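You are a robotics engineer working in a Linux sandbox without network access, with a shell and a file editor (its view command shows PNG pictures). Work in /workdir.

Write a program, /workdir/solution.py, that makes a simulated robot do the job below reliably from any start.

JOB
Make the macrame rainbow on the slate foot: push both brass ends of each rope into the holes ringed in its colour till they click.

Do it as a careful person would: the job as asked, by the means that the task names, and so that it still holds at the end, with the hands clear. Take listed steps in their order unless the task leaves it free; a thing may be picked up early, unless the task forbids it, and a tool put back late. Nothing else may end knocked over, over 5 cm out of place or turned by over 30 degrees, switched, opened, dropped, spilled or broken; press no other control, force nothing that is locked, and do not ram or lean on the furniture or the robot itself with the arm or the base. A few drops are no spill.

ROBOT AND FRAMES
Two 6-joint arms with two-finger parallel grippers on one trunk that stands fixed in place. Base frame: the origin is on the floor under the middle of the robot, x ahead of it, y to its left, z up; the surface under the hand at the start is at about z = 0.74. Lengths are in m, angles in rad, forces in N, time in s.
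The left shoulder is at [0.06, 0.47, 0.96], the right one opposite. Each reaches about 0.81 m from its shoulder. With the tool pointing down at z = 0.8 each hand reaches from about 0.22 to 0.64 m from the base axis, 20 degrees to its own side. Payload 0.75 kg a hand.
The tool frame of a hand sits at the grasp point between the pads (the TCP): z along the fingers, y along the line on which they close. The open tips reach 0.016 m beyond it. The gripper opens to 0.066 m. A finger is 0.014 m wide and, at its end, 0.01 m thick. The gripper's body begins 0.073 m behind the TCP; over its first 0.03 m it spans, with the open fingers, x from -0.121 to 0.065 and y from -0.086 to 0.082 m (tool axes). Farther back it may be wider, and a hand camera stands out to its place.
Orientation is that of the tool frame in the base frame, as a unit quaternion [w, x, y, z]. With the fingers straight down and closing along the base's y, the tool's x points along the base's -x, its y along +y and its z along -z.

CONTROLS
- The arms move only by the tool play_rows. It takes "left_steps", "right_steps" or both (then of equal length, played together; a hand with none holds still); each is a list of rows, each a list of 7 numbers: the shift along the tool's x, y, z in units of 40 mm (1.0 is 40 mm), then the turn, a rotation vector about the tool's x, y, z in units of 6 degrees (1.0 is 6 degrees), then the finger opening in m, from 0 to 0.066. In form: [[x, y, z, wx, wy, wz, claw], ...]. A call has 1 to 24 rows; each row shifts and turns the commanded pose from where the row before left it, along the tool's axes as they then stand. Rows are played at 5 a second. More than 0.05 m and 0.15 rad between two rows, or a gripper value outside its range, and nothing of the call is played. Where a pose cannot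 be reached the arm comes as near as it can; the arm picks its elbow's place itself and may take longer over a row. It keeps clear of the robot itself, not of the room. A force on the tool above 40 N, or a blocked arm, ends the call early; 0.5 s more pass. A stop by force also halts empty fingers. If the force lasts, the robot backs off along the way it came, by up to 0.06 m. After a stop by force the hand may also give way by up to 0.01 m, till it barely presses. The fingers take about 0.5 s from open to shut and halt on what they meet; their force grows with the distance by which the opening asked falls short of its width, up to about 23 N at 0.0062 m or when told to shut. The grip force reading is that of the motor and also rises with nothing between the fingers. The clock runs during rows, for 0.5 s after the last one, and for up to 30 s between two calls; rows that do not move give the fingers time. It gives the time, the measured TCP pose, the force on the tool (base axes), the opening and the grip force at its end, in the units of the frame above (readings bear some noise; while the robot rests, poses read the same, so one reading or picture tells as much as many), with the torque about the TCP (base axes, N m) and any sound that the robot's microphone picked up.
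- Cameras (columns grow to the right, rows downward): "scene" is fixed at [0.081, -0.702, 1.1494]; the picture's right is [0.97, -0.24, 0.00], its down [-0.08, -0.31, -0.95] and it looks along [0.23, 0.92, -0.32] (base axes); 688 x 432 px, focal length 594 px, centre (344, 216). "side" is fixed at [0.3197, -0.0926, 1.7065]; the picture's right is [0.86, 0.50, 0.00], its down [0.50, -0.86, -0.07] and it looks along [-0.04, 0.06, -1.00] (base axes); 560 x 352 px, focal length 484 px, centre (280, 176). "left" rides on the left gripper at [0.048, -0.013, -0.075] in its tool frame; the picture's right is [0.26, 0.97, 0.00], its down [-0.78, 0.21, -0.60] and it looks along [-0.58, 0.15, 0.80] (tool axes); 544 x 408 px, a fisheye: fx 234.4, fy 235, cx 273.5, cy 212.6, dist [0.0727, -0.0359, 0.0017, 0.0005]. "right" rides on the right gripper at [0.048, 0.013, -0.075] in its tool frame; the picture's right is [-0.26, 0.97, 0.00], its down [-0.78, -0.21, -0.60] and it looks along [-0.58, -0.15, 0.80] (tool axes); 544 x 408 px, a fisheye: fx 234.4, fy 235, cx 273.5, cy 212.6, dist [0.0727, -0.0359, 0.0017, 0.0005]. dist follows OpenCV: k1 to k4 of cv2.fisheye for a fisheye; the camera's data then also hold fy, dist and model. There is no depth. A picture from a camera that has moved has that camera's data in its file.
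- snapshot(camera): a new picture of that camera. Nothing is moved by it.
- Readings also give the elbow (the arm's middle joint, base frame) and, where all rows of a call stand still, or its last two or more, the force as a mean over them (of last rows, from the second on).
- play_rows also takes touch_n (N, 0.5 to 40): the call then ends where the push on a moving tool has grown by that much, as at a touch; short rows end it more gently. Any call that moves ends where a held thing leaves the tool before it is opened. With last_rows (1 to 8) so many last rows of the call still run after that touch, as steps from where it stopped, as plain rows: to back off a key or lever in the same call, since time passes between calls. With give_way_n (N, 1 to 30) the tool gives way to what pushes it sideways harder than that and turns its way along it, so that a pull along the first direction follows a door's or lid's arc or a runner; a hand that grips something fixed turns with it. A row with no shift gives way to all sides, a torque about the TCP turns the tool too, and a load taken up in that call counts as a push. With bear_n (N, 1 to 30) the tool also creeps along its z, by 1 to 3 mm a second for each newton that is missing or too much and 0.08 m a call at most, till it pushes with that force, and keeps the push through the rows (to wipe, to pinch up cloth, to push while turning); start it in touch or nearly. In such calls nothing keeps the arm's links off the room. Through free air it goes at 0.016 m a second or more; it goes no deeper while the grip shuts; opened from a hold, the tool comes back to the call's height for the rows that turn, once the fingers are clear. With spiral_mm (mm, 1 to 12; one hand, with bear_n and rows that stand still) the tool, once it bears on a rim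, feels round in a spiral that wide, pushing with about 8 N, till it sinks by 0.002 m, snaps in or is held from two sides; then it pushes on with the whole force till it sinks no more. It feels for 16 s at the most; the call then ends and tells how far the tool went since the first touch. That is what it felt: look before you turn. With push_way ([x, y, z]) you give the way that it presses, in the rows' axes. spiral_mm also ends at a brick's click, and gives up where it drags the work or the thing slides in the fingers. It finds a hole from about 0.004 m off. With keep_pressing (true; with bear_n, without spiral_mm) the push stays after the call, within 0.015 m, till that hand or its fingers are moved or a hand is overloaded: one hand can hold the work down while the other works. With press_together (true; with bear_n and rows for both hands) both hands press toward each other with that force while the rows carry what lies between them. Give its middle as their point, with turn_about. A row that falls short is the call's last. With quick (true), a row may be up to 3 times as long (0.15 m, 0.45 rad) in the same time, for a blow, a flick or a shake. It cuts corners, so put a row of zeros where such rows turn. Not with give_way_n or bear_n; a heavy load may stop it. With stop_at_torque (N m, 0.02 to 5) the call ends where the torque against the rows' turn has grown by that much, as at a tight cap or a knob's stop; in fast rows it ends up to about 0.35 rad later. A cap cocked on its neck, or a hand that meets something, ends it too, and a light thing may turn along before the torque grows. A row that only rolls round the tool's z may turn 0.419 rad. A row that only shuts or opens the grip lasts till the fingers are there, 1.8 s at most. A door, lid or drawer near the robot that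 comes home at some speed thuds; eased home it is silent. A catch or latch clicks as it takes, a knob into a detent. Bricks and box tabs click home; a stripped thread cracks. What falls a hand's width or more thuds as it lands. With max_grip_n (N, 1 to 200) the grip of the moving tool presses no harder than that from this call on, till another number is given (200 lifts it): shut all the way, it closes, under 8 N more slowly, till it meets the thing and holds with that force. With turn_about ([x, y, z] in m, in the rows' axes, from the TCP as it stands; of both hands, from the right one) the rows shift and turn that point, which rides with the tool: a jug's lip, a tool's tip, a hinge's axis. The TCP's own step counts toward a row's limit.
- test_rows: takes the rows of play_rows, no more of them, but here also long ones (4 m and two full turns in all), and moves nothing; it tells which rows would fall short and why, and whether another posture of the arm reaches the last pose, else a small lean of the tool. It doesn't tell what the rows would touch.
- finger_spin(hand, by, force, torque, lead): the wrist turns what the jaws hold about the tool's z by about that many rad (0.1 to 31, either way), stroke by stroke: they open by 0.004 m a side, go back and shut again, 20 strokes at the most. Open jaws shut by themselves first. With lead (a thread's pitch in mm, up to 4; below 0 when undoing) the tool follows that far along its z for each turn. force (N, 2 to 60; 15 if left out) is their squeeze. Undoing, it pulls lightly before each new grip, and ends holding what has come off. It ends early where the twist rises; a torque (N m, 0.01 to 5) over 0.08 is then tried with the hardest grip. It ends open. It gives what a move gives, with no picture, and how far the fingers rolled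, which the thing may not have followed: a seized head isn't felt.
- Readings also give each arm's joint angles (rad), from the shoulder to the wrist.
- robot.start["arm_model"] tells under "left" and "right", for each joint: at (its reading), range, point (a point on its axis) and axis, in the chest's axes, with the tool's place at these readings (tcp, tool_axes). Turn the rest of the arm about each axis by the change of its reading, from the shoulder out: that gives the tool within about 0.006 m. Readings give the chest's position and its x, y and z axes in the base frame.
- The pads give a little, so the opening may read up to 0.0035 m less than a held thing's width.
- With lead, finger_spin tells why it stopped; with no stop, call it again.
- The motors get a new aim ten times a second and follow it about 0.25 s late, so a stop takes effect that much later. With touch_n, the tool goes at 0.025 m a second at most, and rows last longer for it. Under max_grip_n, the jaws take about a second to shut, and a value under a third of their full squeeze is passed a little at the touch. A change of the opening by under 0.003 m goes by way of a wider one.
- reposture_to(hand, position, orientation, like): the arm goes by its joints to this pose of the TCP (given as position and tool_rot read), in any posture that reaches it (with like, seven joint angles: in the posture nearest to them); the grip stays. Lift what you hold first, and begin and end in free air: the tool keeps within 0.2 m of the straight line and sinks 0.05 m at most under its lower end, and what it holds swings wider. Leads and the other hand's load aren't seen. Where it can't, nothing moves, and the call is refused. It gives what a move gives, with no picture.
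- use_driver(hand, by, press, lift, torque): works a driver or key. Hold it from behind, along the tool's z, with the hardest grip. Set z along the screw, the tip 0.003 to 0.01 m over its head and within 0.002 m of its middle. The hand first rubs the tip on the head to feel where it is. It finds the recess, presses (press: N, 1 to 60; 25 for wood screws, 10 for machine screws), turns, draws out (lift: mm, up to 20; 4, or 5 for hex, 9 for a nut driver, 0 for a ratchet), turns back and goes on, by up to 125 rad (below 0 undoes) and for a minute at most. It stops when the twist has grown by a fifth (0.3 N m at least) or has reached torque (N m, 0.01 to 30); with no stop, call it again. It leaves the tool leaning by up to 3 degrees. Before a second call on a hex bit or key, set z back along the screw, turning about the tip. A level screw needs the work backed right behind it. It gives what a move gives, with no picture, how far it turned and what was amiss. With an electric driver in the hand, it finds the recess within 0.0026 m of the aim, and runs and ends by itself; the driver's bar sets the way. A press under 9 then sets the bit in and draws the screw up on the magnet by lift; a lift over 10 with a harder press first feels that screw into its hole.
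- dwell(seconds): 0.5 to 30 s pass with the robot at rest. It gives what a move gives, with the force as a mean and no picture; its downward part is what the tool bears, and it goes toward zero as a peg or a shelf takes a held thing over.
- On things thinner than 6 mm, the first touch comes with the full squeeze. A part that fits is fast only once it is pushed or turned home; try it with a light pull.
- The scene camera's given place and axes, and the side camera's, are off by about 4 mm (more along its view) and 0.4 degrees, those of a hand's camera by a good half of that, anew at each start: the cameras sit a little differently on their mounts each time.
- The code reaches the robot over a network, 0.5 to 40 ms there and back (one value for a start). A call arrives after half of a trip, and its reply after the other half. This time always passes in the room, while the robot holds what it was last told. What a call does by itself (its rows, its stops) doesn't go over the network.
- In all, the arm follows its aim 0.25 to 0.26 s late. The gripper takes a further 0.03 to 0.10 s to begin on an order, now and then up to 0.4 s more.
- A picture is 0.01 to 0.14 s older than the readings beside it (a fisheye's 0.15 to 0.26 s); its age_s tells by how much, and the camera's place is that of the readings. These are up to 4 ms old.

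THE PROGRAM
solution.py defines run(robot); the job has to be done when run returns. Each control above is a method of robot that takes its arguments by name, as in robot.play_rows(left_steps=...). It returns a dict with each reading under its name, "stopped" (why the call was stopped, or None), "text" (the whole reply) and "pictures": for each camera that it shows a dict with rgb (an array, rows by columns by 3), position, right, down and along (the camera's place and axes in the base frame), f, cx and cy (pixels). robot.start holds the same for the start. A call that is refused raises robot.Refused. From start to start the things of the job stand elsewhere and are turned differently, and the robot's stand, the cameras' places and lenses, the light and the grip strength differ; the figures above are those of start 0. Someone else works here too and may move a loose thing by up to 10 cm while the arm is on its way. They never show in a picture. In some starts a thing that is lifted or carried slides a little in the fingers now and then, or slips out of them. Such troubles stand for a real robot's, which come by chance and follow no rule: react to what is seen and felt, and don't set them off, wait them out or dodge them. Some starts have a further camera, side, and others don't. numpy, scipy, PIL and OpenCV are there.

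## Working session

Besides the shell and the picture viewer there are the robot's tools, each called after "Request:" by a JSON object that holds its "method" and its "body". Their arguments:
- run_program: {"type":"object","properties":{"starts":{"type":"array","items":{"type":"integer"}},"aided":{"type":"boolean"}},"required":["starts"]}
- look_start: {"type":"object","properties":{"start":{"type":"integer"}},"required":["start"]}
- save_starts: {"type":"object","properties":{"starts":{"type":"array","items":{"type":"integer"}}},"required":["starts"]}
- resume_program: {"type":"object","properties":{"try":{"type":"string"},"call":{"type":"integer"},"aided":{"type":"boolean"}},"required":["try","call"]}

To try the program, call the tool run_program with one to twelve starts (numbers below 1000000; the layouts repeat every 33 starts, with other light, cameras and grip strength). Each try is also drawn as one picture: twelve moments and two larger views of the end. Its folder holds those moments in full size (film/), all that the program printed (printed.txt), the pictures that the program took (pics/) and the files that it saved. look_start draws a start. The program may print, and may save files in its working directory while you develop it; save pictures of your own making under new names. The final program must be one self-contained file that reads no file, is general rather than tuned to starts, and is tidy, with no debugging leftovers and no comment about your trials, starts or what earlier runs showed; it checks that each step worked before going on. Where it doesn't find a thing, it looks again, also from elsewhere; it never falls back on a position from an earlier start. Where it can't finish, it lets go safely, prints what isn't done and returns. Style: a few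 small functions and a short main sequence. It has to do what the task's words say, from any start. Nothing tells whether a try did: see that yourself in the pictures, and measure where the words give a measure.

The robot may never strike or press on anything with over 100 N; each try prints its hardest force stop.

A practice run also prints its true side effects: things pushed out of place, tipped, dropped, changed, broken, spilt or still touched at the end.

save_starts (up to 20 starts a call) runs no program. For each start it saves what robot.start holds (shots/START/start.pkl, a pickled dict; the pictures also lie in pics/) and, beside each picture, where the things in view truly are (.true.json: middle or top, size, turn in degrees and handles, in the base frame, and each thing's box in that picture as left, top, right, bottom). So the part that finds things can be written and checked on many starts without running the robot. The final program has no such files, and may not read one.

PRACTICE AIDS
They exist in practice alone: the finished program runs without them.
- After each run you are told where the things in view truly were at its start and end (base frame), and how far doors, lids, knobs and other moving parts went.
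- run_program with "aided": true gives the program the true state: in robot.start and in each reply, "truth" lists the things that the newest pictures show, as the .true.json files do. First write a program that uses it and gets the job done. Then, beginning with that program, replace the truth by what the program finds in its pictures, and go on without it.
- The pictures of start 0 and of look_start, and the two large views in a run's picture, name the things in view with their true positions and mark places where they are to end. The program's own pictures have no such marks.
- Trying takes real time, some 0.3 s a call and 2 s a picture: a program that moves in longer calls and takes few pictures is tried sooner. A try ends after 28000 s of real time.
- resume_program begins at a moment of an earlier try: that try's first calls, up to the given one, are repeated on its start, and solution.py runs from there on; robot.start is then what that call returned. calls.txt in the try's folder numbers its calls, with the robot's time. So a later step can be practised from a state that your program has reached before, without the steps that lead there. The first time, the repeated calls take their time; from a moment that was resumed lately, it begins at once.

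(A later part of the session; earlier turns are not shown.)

```bash
cd /workdir; cat src/p2.py
```

```text
# ---------------------------------------------------------------- the plugs

class Plug:
    def __init__(self, centre, axis, colour=None, score=0):
        self.centre, self.axis, self.colour, self.score = centre, unit(axis), colour, score

    def seen_from(self, frame):
        return Plug(to_local(frame, self.centre), self.axis @ frame[:3, :3], self.colour, self.score)

    def carried_by(self, frame):
        return self.seen_from(np.linalg.inv(frame))

    def tip(self):
        return self.centre + PIN_TIP * self.axis

    def frame(self, sideways):
        x = unit(np.cross(sideways, self.axis))
        return pose(self.centre, np.column_stack([x, np.cross(self.axis, x), self.axis]))

    def distance(self, points, behind=FERRULE_HALF):
        """How far points lie from the plug's centre line."""
        along = np.clip((points - self.centre) @ self.axis, -behind, PIN_TIP)
        return np.linalg.norm(points - self.centre - along[:, None] * self.axis, axis=1)


# Test points on a plug's silhouette, in mm: place along the axis, place sideways, bulge of an end
# face seen obliquely, and the outward normal (along, sideways). Ferrule, shoulders, pin, tip.
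SILHOUETTE = np.array([(t, s * 7.5, 0, 0, s) for t in (-10, 0, 10) for s in (-1, 1)]
                      + [(13, s * 5.8, 4.8, 1, 0) for s in (-1, 1)]
                      + [(23, s * 3, 0, 0, s) for s in (-1, 1)] + [(24, 0, 0, 1, 0)])


def match_plugs(view, colour, centres, axes, margin):
    """For guessed plugs: how well they fit, with a rope of this colour behind, and how much this view counts."""
    ray = unit(centres - view.pose[:3, 3])
    cosine = np.sum(axes * ray, 1)[:, None]
    sine, along = np.sqrt(1 - cosine ** 2), unit(axes - cosine * ray)
    origin = view.pixels(centres)
    steps = np.stack([view.pixels(centres + 0.01 * way) - view.pixels(centres - 0.01 * way)
                      for way in (along, np.cross(ray, along))], 1) / 20

    def at(image, t, w):
        return sample(image, origin[:, None] + np.stack(np.broadcast_arrays(t, w), -1) @ steps)

    t, w, bulge, normal_t, normal_w = SILHOUETTE.T
    t = t * sine + bulge * abs(cosine) + 3 * (w == 0)
    inner, outer = (at(view.goldness, t + m * normal_t, w + m * normal_w) for m in (-margin - 0.5, margin))
    edges = np.clip((inner - outer) / (0.5 * (inner - view.wood_level) + 0.1), 0.03, 1)
    pin = np.prod(edges[:, 8:], 1) ** (1 / 3)
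    body = at(view.like["yellow"], np.array([-9, -9, 0, 0, 9, 9]) * sine, np.tile([-4, 4], 3)).mean(1)
    fit = np.sqrt(pin * body) * (0.5 * edges[:, :6].mean(1) + 0.25 * edges[:, 6:8].mean(1) + 0.25 * pin)
    behind = -13 * sine - 7.5 * abs(cosine) - np.array([1, 1, 4, 4]) - margin
    rope = at(view.like[colour], behind, np.tile([-2.5, 2.5], 2)).mean(1)
    nearness = 0.2 / np.linalg.norm(centres - view.pose[:3, 3], axis=1)
    return fit, rope, (nearness * sine[:, 0] * at(view.like["anything"], t, w).mean(1) ** 2) ** 2


def score_plugs(views, colour, centres, axes, margin):
    """The views' joint vote on guessed plugs, with a slight preference for those that lie on the table."""
    fits, ropes, counts = np.swapaxes([match_plugs(view, colour, centres, axes, margin) for view in views], 0, 1)
    fit, rope = (np.sum(values * counts, 0) / (counts.sum(0) + 0.1) for values in (fits, ropes))
    lowest = centres[:, 2] - np.maximum(FERRULE_RADIUS * np.hypot(*axes.T[:2]) + FERRULE_HALF * abs(axes[:, 2]),
                                        -PIN_TIP * axes[:, 2])
    lying = np.exp(-((lowest - TABLE) / 0.003) ** 2 - (axes[:, 2] / 0.1) ** 2)
    return (fit * np.minimum(0.5 + 0.5 * rope, 2 * rope) * (1 + 0.06 * lying)
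            - 30 * np.maximum(TABLE - 0.001 - lowest, 0))


def score_plug(views, plug):
    return score_plugs(views, plug.colour, plug.centre[None], plug.axis[None], 1.5)[0]


def refine_plug(views, plug, spread=0.003):
    """Improve a guess by drawing ever tighter clouds of guesses round the best ones."""
    random = np.random.default_rng(0)
    cloud = np.r_[plug.centre, plug.axis] + random.normal(size=(400, 6)) * np.repeat([spread, 0.15], 3)
    for margin in (2.5, 2.5, 2, 2, 1.5, 1.5, 1.5, 1.5):
        cloud[:, 3:] = unit(cloud[:, 3:])
        best = cloud[np.argsort(-score_plugs(views, plug.colour, cloud[:, :3], cloud[:, 3:], margin))[:40]]
        cloud = random.multivariate_normal(best.mean(0), 1.5 * np.cov(best.T), 400)
    plug = Plug(best[:, :3].mean(0), best[:, 3:].mean(0), plug.colour)
    plug.score = score_plug(views, plug)
    return plug


def sidestep(view, plug, sideways):
    """How far to one side of its expected place a close view shows a plug."""
    steps = grid(np.linspace(-0.004, 0.004, 17), np.linspace(-0.003, 0.003, 7))
    centres = plug.centre + steps @ [sideways, plug.axis]
    scores = score_plugs([view], plug.colour, centres, np.tile(plug.axis, (len(steps), 1)), 1)
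    return sideways * steps[scores > scores.max() - 0.06, 0].mean() * (scores.max() > 0.45)


def guess_plugs(views, colour):
    """Many rough guesses: golden places with a short golden stub on one side and the rope on the other."""
    cells = grid(np.arange(0.12, 0.68, 0.004), np.arange(-0.55, 0.25, 0.004), TABLE + np.arange(0.0075, 0.13, 0.006))
    golden = seen = 0
    for view in views:
        pixels = view.pixels(cells)
        golden = golden + sample(cv2.blur(view.like["yellow"], (5, 5)), pixels)
        seen = seen + sample(view.like["anything"], pixels)
    cells = cells[(golden > 1.2) & (golden > 0.55 * seen)]
    number = np.arange(200)
    rise, angle = (number + 0.5) / 140 - 1, number * np.pi * (3 - np.sqrt(5))
    ways = np.c_[np.sqrt(1 - rise ** 2) * np.cos(angle), np.sqrt(1 - rise ** 2) * np.sin(angle), rise]
    hint = np.zeros((len(cells), len(ways)))
    for view in views:
        body, pin, beyond = (view.shows("yellow", cells[:, None] + t * ways) for t in (-0.006, 0.019, 0.034))
        hint += body * pin * (1 - beyond) * view.shows(colour, cells[:, None] - 0.022 * ways)
    cell, way = np.unravel_index(np.argsort(-hint, axis=None)[:30000], hint.shape)
    return cells[cell], ways[way]


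def find_plugs(views, colour, least=0.5):
    """The plugs of one rope whose bare pins these views show, the surest first."""
    centres, axes = guess_plugs(views, colour)
    scores = score_plugs(views, colour, centres, axes, 3)
    plugs = []
    while len(scores) and scores.max() > 0.6 * least and len(plugs) < 12:
        best = scores.argmax()
        plugs.append(refine_plug(views, Plug(centres[best], axes[best], colour)))
        scores[(np.linalg.norm(centres - centres[best], axis=1) < 0.014) & (axes @ axes[best] > 0.5)] = 0
    found = []
    for plug in sorted(plugs, key=lambda p: -p.score):
        if plug.score > least and all(np.linalg.norm(plug.centre - p.centre) > 0.014 for p in found):
            found.append(plug)
    return found


def plug_outline(plug):
    """The outline of a plug given in the camera's frame, seen from about its side."""
    side = unit(np.cross(plug.axis, plug.centre))
    near = np.cross(plug.axis, side)
    rows = []
    # Rims: place along the axis, radius, the end they face, and the angles at which they show.
    for t, radius, end, angles in ((PIN_TIP, 0.0018, 1, (-40, -15, 15, 40)),
                                   (FERRULE_HALF, 0.0068, 1, (-66, -56, -46, -38, 38, 46, 56, 66)),
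                                   (-FERRULE_HALF, 0.0068, -1, (-75, -66, 66, 75))):
        middle = plug.centre + t * plug.axis
        bulge = end * np.sign(plug.axis @ middle) * near
        rows += [[middle + radius * (np.cos(a) * bulge + np.sin(a) * side), np.cos(a) * side - np.sin(a) * bulge,
                  -end * plug.axis] for a in np.radians(angles)]
    for radius, places in ((FERRULE_RADIUS, np.linspace(-0.0115, 0.0115, 20)), (PIN_RADIUS, np.linspace(0.016, 0.024, 5))):
        rows += [[plug.centre + t * plug.axis + s * radius * side, plug.axis, -s * side] for t in places for s in (-1, 1)]
    points, along, inward = np.swapaxes(rows, 0, 1)
    return np.array([points, points + 1e-4 * along, points + 1e-3 * inward])


def measure_held(view, seat, guess, slides=(0, -0.004, 0.004)):
    """The plug between the fingers, in the tool frame; its score is the share of its outline that fits."""
    def moved(x):
        return Plug(guess.centre * (1, 0, 1) + x[:3], turn((x[3], x[4], 0)) @ (guess.axis * (1, 0, 1)), guess.colour)

    materials = np.full(plug_outline(guess).shape[1], "brass")
    prior = np.diag(np.array([0.002, 0.0005, 0.002, 0.03, 0.12]) ** 2)
    options = []
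    for slide, pitch in grid(slides, [0, -0.14, 0.14]):
        start = np.r_[slide * guess.axis, 0, pitch]
        x, _, fits = fit_outline(view, lambda x: plug_outline(moved(start + x).seen_from(seat)), materials, prior, 8)
        options.append((fits.mean(), start + x))
    best = max(share for share, _ in options)
    plug = moved(np.median([x for share, x in options if share > best - 0.03], 0))
    plug.score = best
    return plug
```

```bash
cd /workdir; cat src/p3.py
```

```text
# ---------------------------------------------------------------- keeping clear

def box_points(low, high):
    return grid(*(np.linspace(a, b, int((b - a) / 0.016) + 2) for a, b in zip(low, high)))


# The gripper's rail, camera, bracket and wrist motor, in the tool frame.
HAND_BODY = np.vstack([box_points(*box) for box in (
    ((-0.038, -0.08, -0.108), (0.028, 0.08, -0.073)), ((0.042, 0.002, -0.1), (0.065, 0.024, -0.08)),
    ((-0.121, -0.025, -0.135), (-0.06, 0.025, -0.09)), ((-0.04, -0.04, -0.23), (0.04, 0.04, -0.13)))])
CARD_SIZE = (0.049, 0.1, 0.126)  # half width, half length, height
SIGHT_LINE = unit(np.array([-0.12, -0.12, 1]))


def box_distance(points, half):
    beyond = abs(points) - half
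    return np.linalg.norm(np.maximum(beyond, 0), axis=1) + np.minimum(beyond.max(1), 0)


def hand_points(opening):
    return np.vstack([finger_points(opening, -1), finger_points(opening, 1), HAND_BODY])


def find_card(views):
    """The pose of the folded card: its roof looks white, and the table shows all round it."""
    up, along, side = grid([0.06, 0.3, 0.55, 0.8], np.linspace(-0.094, 0.094, 5), [-1, 1]).T
    roof = np.c_[side * (1 - up) * (CARD_SIZE[0] - 0.003), along, up * CARD_SIZE[2]]
    skirt = np.vstack([grid([-0.06, 0.06], [-0.09, -0.03, 0.03, 0.09], [0]), grid([-0.04, 0.04], [-0.11, 0.11], [0])])
    places = grid(np.arange(0.25, 0.68, 0.006), np.arange(-0.45, 0.45, 0.006), [TABLE])
    places = places[sum(view.shows("white", places + 0.02 * Z) - view.shows("wood", places + 0.02 * Z)
                        for view in views) > 0.5]
    best = (0.6, None)
    for yaw in np.radians(np.arange(-45, 46, 5)) if len(places) else ():
        axes = turn(Z * yaw)
        white, seen = (sum(view.shows(material, places[:, None] + roof @ axes.T) for view in views).sum(1)
                       for material in ("white", "anything"))
        table = np.max([view.shows("wood", places[:, None] + skirt @ axes.T) for view in views], 0).mean(1)
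        match = white / (seen + 10) + 0.5 * table
        if match.max() > best[0]:
            best = (match.max(), pose(places[match.argmax()], axes))
    return best[1]


def find_ropes(views):
    """The places over the table that most views show as rope or brass, by colour; brass counts as yellow."""
    cells = grid(np.arange(0.14, 0.66, 0.004), np.arange(-0.5, 0.22, 0.004), TABLE + np.arange(0.006, 0.17, 0.005))
    votes = np.zeros((len(cells), 4), np.float32)
    for view in views:
        pixels = view.pixels(cells)
        votes += np.column_stack([sample(view.like[material], pixels) for material in (*HOLE_OFFSET, "anything")])
        keep = votes[:, 3] - votes[:, :3].sum(1) < 1.5
        cells, votes = cells[keep], votes[keep]
    solid = votes[:, :3].sum(1) > np.maximum(0.72 * votes[:, 3], 1.5)
    return {colour: flattened(cells[solid & (votes[:, :3].argmax(1) == k)]) for k, colour in enumerate(HOLE_OFFSET)}


def flattened(cells):
    """Views from above make a lying rope look tall; drop the places just over it."""
    height = cells[:, 2] - TABLE
    lying = cKDTree(np.vstack([cells[height < 0.008, :2], np.zeros(2)]))
    return cells[(height < 0.013) | (height > 0.06) | (lying.query(cells[:, :2])[0] > 0.013)]


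def lies_across(views, colour, other, cells):
    """Whether another rope shows in the gaps of the rope that lies in these places."""
    xs, ys = (np.arange(low - 0.06, high + 0.06, 0.002) for low, high in zip(cells.min(0)[:2], cells.max(0)[:2]))
    plane = grid(xs, ys, [TABLE + 0.009]).reshape(len(xs), len(ys), 3)
    disc, areas = cv2.getStructuringElement(cv2.MORPH_ELLIPSE, (15, 15)), []
    for view in views:
        bridged = cv2.erode(cv2.morphologyEx(view.shows(colour, plane), cv2.MORPH_CLOSE, disc), np.ones((2, 2)))
        areas.append(np.sum((bridged > 0.5) & (view.shows(other, plane) > 0.5)))
    return np.median(areas) > 12


def curl(plug, cells):
    """Follow a lying rope from a plug. Positive if it turns left, or if the rest of it lies to the left."""
    cells = np.vstack([cells, [plug.centre] * 5]) @ (1, 1j, 0)
    path, ways = [plug.centre @ (1, 1j, 0)], [-unit(plug.axis * (1, 1, 0)) @ (1, 1j, 0)]
    turns, turned = np.linspace(-0.8, 0.8, 17), 0
    while len(path) < 25 and abs(turned) < 2.8:
        ahead = path[-1] + ways[-1] * np.exp(1j * turns) * np.array([[0.01], [0.02], [0.03]])
        off_rope = np.minimum(np.sort(abs(ahead[..., None] - cells))[..., :5].mean(-1), 0.01).sum(0)
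        best = np.argmin(off_rope + 0.006 * abs(turns))
        path, ways, turned = path + [ahead[0, best]], ways + [ways[-1] * np.exp(1j * turns[best])], turned + turns[best]
    offsets = (cells[:, None] - path[:12]) / ways[:12]
    leftward = offsets[np.arange(len(cells)), abs(offsets).argmin(1)].imag
    return turned / 2.8 * (abs(turned) > 2) + np.sign(leftward[abs(leftward) > 0.015]).sum() / (np.sum(abs(leftward) > 0.015) + 20)


class Room:
    """What the hand has to keep clear of: table, platform, foot, card and the plugs already seated.

    `unsure` is the hole, if any, where a plug may have been left short of its click;
    `tried` holds the tool poses of the grasps tried since the last plug went home.
    """

    def __init__(self, calibration):
        self.calibration, self.card, self.unsure, self.tried = calibration, None, None, []
        self.seated = {colour: set() for colour in HOLE_OFFSET}

    def hole(self, colour, side):
        return to_world(self.calibration.foot(), side * HOLE_OFFSET[colour] * Y)

    def gaps(self, points):
        """Distances of points from the table, and from everything else."""
        on_foot = to_local(self.calibration.foot(), points)
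        gaps = [box_distance(on_foot + FOOT_HALF[2] * Z, FOOT_HALF), box_distance(points - PLATFORM, PLATFORM_HALF)]
        if self.card is not None:
            x, y, z = abs(to_local(self.card, points)).T
            roof = (x * CARD_SIZE[2] + (z - CARD_SIZE[2]) * CARD_SIZE[0]) / np.hypot(CARD_SIZE[0], CARD_SIZE[2])
            gaps.append(np.max([roof, y - CARD_SIZE[1], z - CARD_SIZE[2]], 0) - 0.008)
        for colour, sides in self.seated.items():
            for side in sides:
                x, y, z = (on_foot - side * HOLE_OFFSET[colour] * Y).T
                gaps.append(np.hypot(np.hypot(x, y), np.maximum(z - 0.035, 0)) - FERRULE_RADIUS)
        return points[:, 2] - TABLE, np.min(gaps, 0)

    def on_open_table(self, cells, height):
        return cells[(cells[:, 2] < TABLE + height) & (self.gaps(cells)[1] > 0.005)]

    def lying_part(self, cells):
        """The largest connected part of a rope's places that lies on the open table, if there is one."""
        cells = self.on_open_table(cells, 0.024)
        if len(cells) < 20:
            return cells[:0]
        labels = fclusterdata(cells, 0.009, "distance")
        return cells[labels == np.bincount(labels).argmax()]

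    def clearance(self, tools, opening):
        points = hand_points(opening)
        return min(np.min(self.gaps(to_world(tool, points))) for tool in tools)

    def from_arches(self, points, ends=1):
        """How far points stay out of the space that the arches take up, once so many ends are seated."""
        if sum(map(len, self.seated.values())) + bool(self.unsure) < ends:
            return 1
        return box_distance(to_local(self.calibration.foot(), points), np.array([0.02, 0.1, 0.14])).min()

    def leeway(self, tool, opening, give=0):
        points = to_world(tool, hand_points(opening))
        return min(np.min(self.gaps(points)), self.from_arches(points) + give)

    def repetition(self, tool):
        """How much a grasp resembles those already tried, about 1 for each that is the same."""
        return sum(np.exp(-np.sum((twist_between(tool, tried) / np.repeat([0.015, 0.5], 3)) ** 2))
                   for tried in self.tried)


# ---------------------------------------------------------------- the arm

class Trouble(Exception):
    """A step did not work; the hand lets go and the plug is tried afresh."""


def quaternion(tool):
    return np.roll(Rotation.from_matrix(tool[:3, :3]).as_quat(), 1).tolist()


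def shifted(tool, shift):
    return pose(tool[:3, 3] + shift, tool[:3, :3])


def rows_between(start, end, opening, step=0.02):
    """Rows for play_rows that lead straight from one commanded pose to another."""
    shift, rotation = np.split(twist_between(start, end), 2)
    count = int(max(np.linalg.norm(shift) / step, np.linalg.norm(rotation) / 0.1)) + 1
    return [[*(shift @ turn(rotation * k / count) / count / 0.04), *(np.degrees(rotation) / count / 6), opening]
            for k in range(count)]


def strides(start, end, longest):
    return np.linspace(start, end, int(np.abs(end - start).max() / longest) + 2)[1:]


def joint_stops(start, end, longest=1.2):
    """Strides between two postures. None ends with the wrist straight, where the posture would be ambiguous."""
    stops = strides(start, end, longest)
    stops[:, 4] = np.copysign(np.maximum(abs(stops[:, 4]), 0.12), stops[:, 4])
    return stops


def park_left_hand(robot):
    w, *xyz = robot.start["left_tool_rot"]
    start = pose(robot.start["left_position"], Rotation.from_quat([*xyz, w]).as_matrix())
    rows = rows_between(start, pose((0.3, 0.45, 1.1), start[:3, :3]), WIDE_OPEN, 0.035)
    robot.play_rows(left_steps=np.array(rows).tolist())


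class Arm:
    """The right arm. Poses are true ones; commands and readings pass through the calibration.

    Each joint trails its command by its sag, and by its friction in the way it last moved.
    """
    FRICTION = np.array([4, 11, 7.5, 3, 3, 4.5]) / 1000
    NEAR_ENOUGH = np.array([0.7, 0.8, 1, 2, 2, 4]) / 1000

    def __init__(self, robot):
        self.robot, self.opening, self.clicked = robot, WIDE_OPEN, False
        self.read(robot.start)
        picture = robot.start["pictures"]["right"]
        axes = Rotation.from_matrix(np.column_stack([picture[way] for way in ("right", "down", "along")]))
        self.calibration = Calibration(np.linalg.solve(forward(self.q), pose(picture["position"], axes.as_matrix())))
        self.room, self.gains = Room(self.calibration), colour_gains(picture, self.calibration.mount)
        self.command, self.sag, self.strain, self.friction = self.q, np.zeros(6), np.zeros(6), self.FRICTION

    def read(self, reply):
        """Take in a reply. The position is read more finely than the joints, so it refines them."""
        q = np.delete(reply["right_joint angles"], 2)
        jacobian = slopes(lambda at: forward(at)[:3, 3], q)
        self.q = q + np.linalg.pinv(jacobian) @ (reply["right_position"] - forward(q)[:3, 3])
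        self.width, self.force = reply["right_opening"], np.array(reply["right_ft_force"])
        self.clicked |= "snap" in str(reply.get("heard"))
        return reply

    @property
    def tool(self):
        return self.calibration.hand(self.q)

    @property
    def wrist(self):
        return 1 if self.q[4] > 0 else -1

    def joints(self, tool):
        q = self.calibration.joints_for(tool, self.wrist)
        if q is None:
            raise Trouble("out of reach")
        return q

    def look(self):
        picture = self.robot.snapshot(camera="right")["pictures"]["right"]
        picture = {**picture, "rgb": cv2.transform(np.ascontiguousarray(picture["rgb"]), np.diag(self.gains))}
        self.calibration.moved_to(self.q)
        view = View(picture, self.tool, self.calibration.seat(), max(self.width, 0))
        if self.width > WIDE_OPEN - 0.001 and not self.calibration.seat_known():
            self.calibration.sight_fingers(view)
        self.calibration.track_foot(view)
        return view

    def aim(self, q):
        self.strain = np.clip(self.strain + (q - self.command) / self.friction, -1, 1)
        self.command = q

    def play(self, stops=(), still=2, step=0.02, **options):
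        """Lead the command straight through these joint angles, then rest."""
        rows = []
        for q in stops:
            rows += rows_between(forward(self.command), forward(q), self.opening, step)
            self.aim(q)
        rows += [[0, 0, 0, 0, 0, 0, self.opening]] * still
        for first in range(0, len(rows), 24):
            reply = self.robot.play_rows(right_steps=np.array(rows[first:first + 24], float).tolist(), **options)
            if self.read(reply)["stopped"] or "out of reach" in reply["text"]:
                self.relax()
                raise Trouble("the arm fell short: " + (reply["stopped"] or "out of reach"))

    def set_joints(self, q):
        tool = forward(q)
        reply = self.robot.reposture_to(hand="right", position=tool[:3, 3].tolist(), orientation=quaternion(tool),
                                        like=np.insert(q, 2, 0).tolist())
        self.aim(q)
        return self.read(reply)

    def relax(self):
        """Put the command where the arm is, which takes all load off the hand."""
        self.set_joints(self.q + self.sag)
        self.strain = np.zeros(6)

    def follow(self, path):
        """Pass through these joint angles in free air; by rows where a move by the joints is refused."""
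        for goal in path:
            goal = goal + self.sag + np.sign(goal - self.q) * self.friction
            for q in joint_stops(self.command, goal):
                try:
                    stopped = self.set_joints(q)["stopped"]
                except self.robot.Refused:
                    stopped = self.play(strides(self.command, q, 0.07), step=0.04)
                if stopped or np.abs(self.q - q).max() > 0.3:
                    self.relax()
                    raise Trouble("the arm fell short: " + (stopped or "it took another posture"))
        self.play(still=1)
        self.sag = self.command - self.q - self.strain * self.friction

    def grip(self, opening):
        self.opening = opening
        self.play(still=3)

    def glide(self, tool, step=0.02):
        """Move straight to a pose. Joints that turn back are first led across their friction."""
        miss = self.joints(tool) - self.q
        moving = abs(miss) > self.NEAR_ENOUGH
        taut = self.command + moving * (np.sign(miss) - self.strain) * self.friction
        self.play([taut, taut + moving * miss], step=step)

    def settle(self, tool, tolerance=0.0006):
        """Close in on a pose in free air, learning the friction from the joints that turn back."""
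        for attempt in range(7):
            before = self.strain
            self.glide(tool, 0.008)
            if attempt:
                short = (self.joints(tool) - self.q) * (self.strain - before) / 2
                self.friction = np.clip(self.friction + 0.3 * short, 0.5 * self.FRICTION, 1.7 * self.FRICTION)
            if np.linalg.norm(self.tool[:3, 3] - tool[:3, 3]) < tolerance:
                return

    def route(self, tool, wrist, least_height=0):
        """The postures on the way to a pose: direct if the way is clear, else up, over and down; or None."""
        goal = self.calibration.joints_for(tool, wrist) if wrist else None
        if goal is None:
            return None
        for room, give in ((0.027, 0), (0.012, 0), (0.012, 0.02)):
            for inward, height in grid([0, 0.06, 0.12], np.maximum([0, 0.95, 1.0, 1.06], least_height)):
                stops = [self.q, self.raised(self.q, height, inward), self.raised(goal, height, max(inward - 0.06, 0)), goal]
                if all(q is not None for q in stops) and self.path_is_clear(stops, room, give):
                    return [q for q, after in zip(stops[1:], stops[2:])
                            if min(np.abs(q - after).max(), np.abs(q - self.q).max()) > 0.02] + [goal]
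        return None

    def swing(self, tool, wrist, least_height=0):
        route = self.route(tool, wrist, least_height)
        if route is None:
            raise Trouble("no clear way for the hand")
        self.follow(route)

    def raised(self, q, height, inward=0):
        """This posture lifted to a height, drawn towards the shoulder and tilted as far as reach needs; or None."""
        tool = self.calibration.hand(q)
        lift, way = max(height - tool[2, 3], 0) * Z, unit((SHOULDER - tool[:3, 3]) * (1, 1, 0))
        for distance in np.arange(inward, 0.2, 0.02):
            goal = shifted(tool, lift + distance * way)
            lifted = self.calibration.joints_for(goal, np.sign(q[4]))
            if lifted is None or np.abs(lifted - q).max() > 1.5:
                lifted = self.calibration.bring(q, np.zeros(3), goal[:3, 3])
            if lifted is not None:
                return lifted
        return None

    def rise(self, height):
        q = self.raised(self.q, height)
        if q is None:
            raise Trouble("out of reach")
        self.follow([q])

    def path_is_clear(self, stops, room, give):
        for first, second in zip(stops, stops[1:]):
            way = [first, *joint_stops(first, second)]
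            way = np.vstack([first, *(strides(*pair, 0.06) for pair in zip(way, way[1:]))])
            gaps = np.array([self.room.leeway(self.calibration.hand(q), self.width, give) for q in way])
            if gaps.min() < min(gaps[0], gaps[-1], room) - 0.002:
                return False
        return True

    def choose_wrist(self, tools, wrists=(1, -1)):
        """The wrist's bend that reaches all these poses well, preferably the present one; or None."""
        options = []
        for wrist in wrists:
            path = [self.calibration.joints_for(tool, wrist) for tool in tools]
            reached = all(q is not None and abs(q[4]) > 0.25 and within_limits(q) for q in path)
            if reached and np.ptp(path, axis=0).max() < 1.2:
                options.append((np.abs(path[0] - self.q).max() + 1.5 * (wrist != self.wrist) - 0.5 * wrist, wrist))
        return min(options)[1] if options else None

    def view_of(self, target, heading, tilt, distance):
        """Look at a place, leaning towards the shoulder as far as reach needs; None if the hand cannot get there."""
        for lean, back in grid(np.arange(0, 0.8, 0.1), [0, 0.05]):
            axes = turn(lean * unit(np.cross(target - SHOULDER, Z))) @ leaning(np.radians(heading), np.radians(tilt))
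            tool = pose(target - axes @ (self.calibration.mount[:3, 3] + (distance + back) * SIGHT_LINE), axes)
            wrist = self.choose_wrist([tool])
            if self.room.leeway(tool, self.opening) > 0.03 and (route := self.route(tool, wrist)):
                self.follow(route)
                return self.look()
        return None

    def views_of(self, target, sights):
        views = [self.view_of(np.asarray(target), *sight) for sight in sights]
        return [view for view in views if view]
```

```bash
cd /workdir; sed -n 1,290p src/p4.py
```

```text
# ---------------------------------------------------------------- planning

HELD_OPENING, RELEASE_OPENING, APPROACH = 0.015, 0.019, 0.06
MOST_FAILURES = 12
# Ways to set the jaws: opening and offset, then the cost of a rope under either finger and of the way itself.
# A finger that hugs the ferrule slides down into the groove beside it and wedges a neighbour aside.
JAWS = {(0.029, 0): ((300, 300), 0), (0.02, 0): ((120, 120), 0.25),
        (0.021, 0.0035): ((50, 300), 0.2), (0.021, -0.0035): ((300, 50), 0.2)}
Grasp = collections.namedtuple("Grasp", "cost plug tool opening wrist")


def ideal_hold(angle):
    """A plug in the tool frame, gripped behind the ferrule's middle, its pin at an angle to the fingers."""
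    axis = np.array([np.sin(angle), 0, np.cos(angle)])
    return Plug(np.array([0.002, 0, 0.01]) + 0.0025 * axis, axis)


def holding(plug, sideways, held):
    """The tool pose that puts the held plug in another's place, the fingers closing along `sideways`."""
    return plug.frame(sideways) @ np.linalg.inv(held.frame(Y))


def drawn_back(tool, distance=APPROACH):
    return tool @ pose(-distance * Z)


def over_hole(hole, heading, held, height):
    return holding(Plug(hole + (height + PIN_TIP) * Z, -Z), turn(Z * heading) @ Y, held)


def headings(arm, hole, held):
    """The directions from which the hand can put the held plug in a hole, the best first."""
    options = []
    for off_square in np.radians(np.arange(-40, 41, 4)):
        heading = arm.calibration.x[-1] + off_square
        tools = [over_hole(hole, heading, held, height) for height in (-0.014, 0.02)]
        if arm.choose_wrist(tools):
            gap = arm.room.clearance(tools, HELD_OPENING)
            stretch = np.linalg.norm(to_world(tools[0], -HAND * Z) - SHOULDER)
            if gap > 0.0005:
                options.append((abs(off_square) + 200 * max(0.004 - gap, 0) + 30 * max(stretch - 0.575, 0), heading))
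    return [heading for _, heading in sorted(options)]


def grasps(arm, plug, ropes, angles):
    """Ways to grip a plug, the best first: deep, with room for the hand, and with no rope under the fingers."""
    cells = np.vstack([*ropes.values(), np.zeros(3)])
    others = cKDTree(cells[plug.distance(cells, 0.03) > 0.0115])
    across = plug.frame(unit(np.cross(plug.axis, (0.1, 0.2, 1))))[:3, :3]
    options = []
    for (opening, aside), (fear, toll) in JAWS.items():
        fingers, fear = np.array([finger_points(opening, side) for side in (-1, 1)]), np.array(fear)
        for angle, roll in np.radians(grid(angles, np.arange(0, 360, 5))):
            tool = holding(plug, across @ (np.cos(roll), np.sin(roll), 0), ideal_hold(angle)) @ pose(aside * Y)
            shallow = max(TABLE + 0.0005 - to_world(tool, fingers)[..., 2].min(), 0) / max(-tool[2, 2], 0.15)
            way_in = [drawn_back(tool, shallow + back) for back in (0, 0.015, 0.035, APPROACH)]
            if tool[2, 2] > -0.15 or shallow > 0.0045 or not (wrist := arm.choose_wrist(way_in)):
                continue
            tips, body = (np.concatenate([to_world(t, points) for t in way_in], -2) for points in (fingers, HAND_BODY))
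            gap = min(arm.room.gaps(np.vstack(tips))[1].min(), np.min(arm.room.gaps(body)) - 0.006)
            if gap > 0.001:
                on_tips, on_body = (np.maximum(0.005 - others.query(points, distance_upper_bound=0.01)[0], 0)
                                    for points in (tips, body))
                cost = (300 * shallow + 150 * max(0.008 - gap, 0) + fear @ (on_tips.max(1) + on_tips.sum(1) / 50)
                        + 60 * on_body.max() + 80 * max(-arm.room.from_arches(body, 2), 0)
                        + np.radians(max(angles)) - angle + toll + 1.5 * arm.room.repetition(way_in[0]))
                options.append(Grasp(cost, plug, way_in[0], opening, wrist))
    return sorted(options, key=lambda grasp: grasp.cost)


def leash_path(arm, start, end, held, rise):
    """Joint angles between two postures that lead the held plug on a level line and turn it little, or None."""
    path = [start, *joint_stops(start, end, 0.3)]
    places = np.linspace(*(to_world(arm.calibration.hand(q), held.centre) for q in (start, end)), len(path))
    places[:, 2] = places[:, 2].max() + rise
    path = [arm.calibration.bring(q, held.centre, place) for q, place in zip(path, places)]
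    if any(q is None for q in path):
        return None
    tools = [arm.calibration.hand(q) for q in path]
    turns = [np.linalg.norm(twist_between(*pair)[3:]) for pair in [(tools[0], tools[-1]), *zip(tools, tools[1:])]]
    return path if sum(turns[1:]) < turns[0] + 0.7 and arm.room.clearance(tools, HELD_OPENING) > 0.002 else None


def plan_leash(arm, start, held):
    """For a plug whose rope is already fast: the way to its hole and the heading there, or None."""
    hole = arm.room.hole(held.colour, -min(arm.room.seated[held.colour]))
    for heading in headings(arm, hole, held)[:5]:
        tools = [over_hole(hole, heading, held, height) for height in (0.012, -0.014)]
        ends = [arm.calibration.joints_for(tools[0], wrist) for wrist in (1, -1) if arm.choose_wrist(tools, [wrist])]
        for end in sorted(ends, key=lambda q: np.abs(q - start).max()):
            for rise in (0.008, 0.025, 0.05):
                if (path := leash_path(arm, start, end, held, rise)) is not None:
                    return path, heading
    return None


def plan_grasp(arm, plugs, ropes):
    """The best grasp of any of these plugs, or None; a second end must also get to its hole."""
    options = [grasp for plug in plugs for grasp in grasps(arm, plug, ropes, (46, 54, 62))[:20]]
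    for grasp in sorted(options, key=lambda grasp: grasp.cost - 3 * grasp.plug.score):
        if not arm.room.seated[grasp.plug.colour]:
            return grasp
        held = grasp.plug.seen_from(grasp.tool)
        held.centre[1] = 0
        for wrist in (grasp.wrist, -grasp.wrist):
            if (arm.choose_wrist([drawn_back(grasp.tool), grasp.tool], [wrist])
                    and plan_leash(arm, arm.calibration.joints_for(grasp.tool, wrist), held)):
                return grasp._replace(wrist=wrist)
    return None


def first_that_drags(arm, options, shift):
    """The first of these grasps from which the hand can rise by the shift's z and then make it, with that shift."""
    for grasp in options:
        way = [shifted(grasp.tool, shift * (share, share, 1)) for share in np.linspace(0, 1, 8)]
        wrist = arm.choose_wrist([drawn_back(grasp.tool), *way, drawn_back(way[-1])])
        if wrist and arm.room.clearance(way, grasp.opening) > 0.004:
            return grasp._replace(wrist=wrist), shift
    return None


def plan_rehang(arm, plugs, ropes):
    """Where to grip a rope that is fast at one end, and how to shift its other end to the front of the foot."""
    for plug in plugs:
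        pieces = [Plug(plug.centre - back * plug.axis, plug.axis) for back in (0, 0.03, 0.045)]
        options = [grasp for piece in pieces for grasp in grasps(arm, piece, ropes, (30, 50, 70, 90, 110))[:8]]
        shift = to_world(arm.calibration.foot(), -(0.03 + HOLE_OFFSET[plug.colour] / 2) * X) - plug.centre
        shift[2] = max(FOOT_TOP - plug.tip()[2], 0) + 0.008
        if drag := first_that_drags(arm, sorted(options, key=lambda grasp: grasp.cost), shift):
            return drag
    return None


def rope_pieces(cells):
    """Short pieces of a rope on the table, each facing both ways, in the form of plugs."""
    pieces = []
    for near in sorted(cKDTree(cells).query_ball_point(cells, 0.015), key=len, reverse=True):
        centre = np.r_[cells[near, :2].mean(0), TABLE + FERRULE_RADIUS]
        if len(near) > 20 and all(np.linalg.norm(centre - piece.centre) > 0.025 for piece in pieces):
            axis = np.r_[np.linalg.svd(cells[near, :2] - centre[:2])[2][0], 0]
            pieces += [Plug(centre, axis), Plug(centre, -axis)]
    return pieces


def plan_drag(arm, colour, plugs, ropes):
    """Where to grip a lying rope and how to shift it into the open, or None.

    The shift goes partly sideways and the grip leads it, which draws the two ends apart.
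    """
    lying = arm.room.lying_part(ropes[colour])
    whole = np.vstack([lying[::10], *((plug.centre, plug.tip()) for plug in plugs)])
    if len(whole) < 2:
        return None
    sideways = np.r_[np.linalg.svd(whole[:, :2] - whole[:, :2].mean(0), full_matrices=False)[2][1], 0]
    cells = np.vstack(list(ropes.values()))
    others = cKDTree(np.vstack([cells[cKDTree(whole).query(cells)[0] > 0.018], np.zeros(3)]))

    def crowding(shift):
        way = [whole + share * shift for share in (0, 0.25, 0.5, 0.75, 1)]
        gaps = [arm.room.gaps(points)[1].min() for points in way]
        apart = np.array([others.query(points)[0] for points in way])
        outside = np.maximum((0.3, -0.42) - way[-1].min(0)[:2], 0) + np.maximum(way[-1].max(0)[:2] - (0.44, 0.08), 0)
        return (0.15 * np.linalg.norm(shift) + outside.sum() + max(0.04 - abs(shift @ sideways), 0)
                + max(0.05 - gaps[-1], 0) + 5 * max(min(gaps[0], 0.02) - min(gaps), 0)
                + 3 * max(0.04 - apart[-1].min(), 0) + np.mean(apart[1:] < 0.015))

    shifts = grid(np.arange(-0.2, 0.21, 0.02), np.arange(-0.32, 0.3, 0.02), [0])
    pieces = rope_pieces(lying[lying[:, 2] < TABLE + 0.013]) + [Plug(plug.centre, -plug.axis) for plug in plugs]
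    options = [grasp for piece in pieces for grasp in grasps(arm, piece, ropes, (55, 90))[:2]]
    for shift in sorted(shifts[np.linalg.norm(shifts, axis=1) > 0.045], key=crowding)[:10]:
        lead = 4 * unit(shift) + 10 * sideways * np.sign(shift @ sideways)
        options.sort(key=lambda grasp: grasp.cost - grasp.plug.centre @ lead)
        if drag := first_that_drags(arm, options, shift + 0.008 * Z):
            return drag
    return None


# ---------------------------------------------------------------- the steps

# Ways to look at a rope: the hand's heading and tilt in degrees, and the camera's distance.
LYING_SIGHTS = ((60, 20, 0.24), (0, -18, 0.24), (70, -25, 0.24))
STANDING_SIGHTS = ((40, 40, 0.24), (0, 0, 0.3), (-15, 40, 0.24), (10, 60, 0.22))


def survey_foot(arm):
    """Find the foot and the card beside it."""
    views = []
    for x, y, heading, tilt in ((0.48, -0.08, 0, 12), (0.48, -0.2, 10, 25), (0.5, 0.05, 30, 30), (0.4, -0.1, 0, 0)):
        views += arm.views_of((x, y, TABLE), [(heading, tilt, 0.33)])
        if arm.calibration.foot_known():
            beside = to_world(arm.calibration.foot(), 0.16 * Y - 0.03 * X)
            arm.room.card = find_card(views + arm.views_of(beside, [(20, 20, 0.3), (90, 20, 0.3)]))
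            return
    raise Trouble("the foot was not found")


def survey_rope(arm, colour, attempt):
    """Views that show where a rope's loose ends are, roughly, and that place; it varies with the attempt."""
    if arm.room.seated[colour]:
        front, along = ((1, 0.3), (0.4, -1), (0.4, 1.2))[attempt % 3]
        return [], to_world(arm.calibration.foot(), HOLE_OFFSET[colour] * (along * min(arm.room.seated[colour]) * Y - front * X))
    x = (0.28, 0.33, 0.25)[attempt % 3]
    views = [view for y in (-0.05, -0.2, -0.35) for view in arm.views_of((x, y, TABLE), [(0, 0, 0.38)])]
    lying = arm.room.lying_part(find_ropes(views)[colour])
    return views, lying.mean(0) if len(lying) else to_world(arm.calibration.foot(), -0.03 * X)


def loose_ends(room, views, colour):
    plugs = [plug for plug in find_plugs(views, colour, 0.3 if room.seated[colour] else 0.5)
             if np.all(room.gaps(np.array([plug.centre, plug.tip()]))[1] > (0.003, -0.004))]
    return [plug for plug in plugs if plug.score > plugs[0].score - 0.15][:2 - len(room.seated[colour])]


def find_ends(arm, colour, attempt):
    """A rope's loose ends and the views that show them; doubtful ones are looked at from closer by."""
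    views, target = survey_rope(arm, colour, attempt)
    sights = np.array(STANDING_SIGHTS if arm.room.seated[colour] else LYING_SIGHTS) + ((0, 25, -20)[attempt % 3], 0, 0)
    views += arm.views_of(target, sights)
    plugs = loose_ends(arm.room, views, colour)
    if plugs and plugs[0].score < 0.75:
        views += arm.views_of(np.mean([plug.centre for plug in plugs], 0), sights[-2:] + (20, 0, -0.05))
        plugs = loose_ends(arm.room, views, colour)
    return plugs, views


def close_on(arm, tool, opening, plug=None):
    """Move in along the fingers, which may just meet the table, and shut them. A plug is sighted on the way."""
    arm.opening, arm.clicked = opening, False
    arm.settle(drawn_back(tool, 0.022), 0.0015)
    if plug:
        tool = shifted(tool, sidestep(arm.look(), plug, tool[:3, 1]))
        arm.settle(drawn_back(tool, 0.022), 0.001)
    arm.glide(tool, 0.006)
    arm.relax()
    if np.linalg.norm(arm.tool[:3, 3] - tool[:3, 3]) > 0.007:
        raise Trouble("something is in the fingers' way")
    arm.grip(0)
    if not (0.0125 < arm.width < 0.0165 if plug else 0.006 < arm.width):
        raise Trouble("the fingers closed on nothing, or on the wrong thing")


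def drag_clear(arm, grasp, shift):
    """Grip a rope, raise it a little and draw it to where its ends are easier to get at."""
    arm.room.tried.append(grasp.tool)
    arm.swing(drawn_back(grasp.tool), grasp.wrist)
    close_on(arm, grasp.tool, grasp.opening)
    for step in (shift * Z, shift):
        arm.glide(shifted(grasp.tool, step), 0.01)
    let_go(arm)


def pick_up(arm, grasp, views, fussy):
    """Look at the plug once more from close by and grip it. Returns it in the tool frame."""
    arm.room.tried.append(grasp.tool)
    arm.swing(drawn_back(grasp.tool), grasp.wrist)
    close = arm.look()
    plug = refine_plug(views + [close], grasp.plug, 0.002)
    if score_plug([close], plug) < 0.45 or np.linalg.norm(plug.centre - grasp.plug.centre) > 0.008:
        if fussy:
            raise Trouble("the plug is hidden, or not where it was seen")
        plug = grasp.plug
    tool = holding(plug, grasp.tool[:3, 1], grasp.plug.seen_from(grasp.tool))
    tool[2, 3] += max(TABLE + 0.0005 - to_world(tool, hand_points(grasp.opening))[:, 2].min(), 0)
    close_on(arm, tool, grasp.opening, plug)
    held = check_hold(arm, plug.seen_from(arm.tool))
    if fussy and held.centre[2] > FINGER_TIP + 0.001:
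        raise Trouble("the grip is too shallow")
    return held


def check_hold(arm, held):
    """Look, and measure the plug between the fingers anew."""
    view = arm.look()
    if arm.width < 0.0125:
        raise Trouble("the plug slipped out of the fingers")
    seen = measure_held(view, arm.calibration.seat(), held)
    if seen.score < 0.4:
        slid = measure_held(view, arm.calibration.seat(), held, (-0.02, -0.015, -0.01, 0.009))
        seen = slid if slid.score > 0.5 else seen
    return seen


def hanging_side(arm, held):
    """Let a short rope hang in front of the foot and see to which side it arches, 1 for the left."""
    hanging = over_hole(to_world(arm.calibration.foot(), -0.1 * X), arm.calibration.x[-1], held, 0.18)
    arm.swing(hanging, arm.choose_wrist([hanging]), least_height=1.0)
    view = arm.look()
    beside = grid([0], np.linspace(0.02, 0.08, 30), np.linspace(-0.06, 0.06, 30)) @ arm.calibration.foot()[:3, :3].T
```

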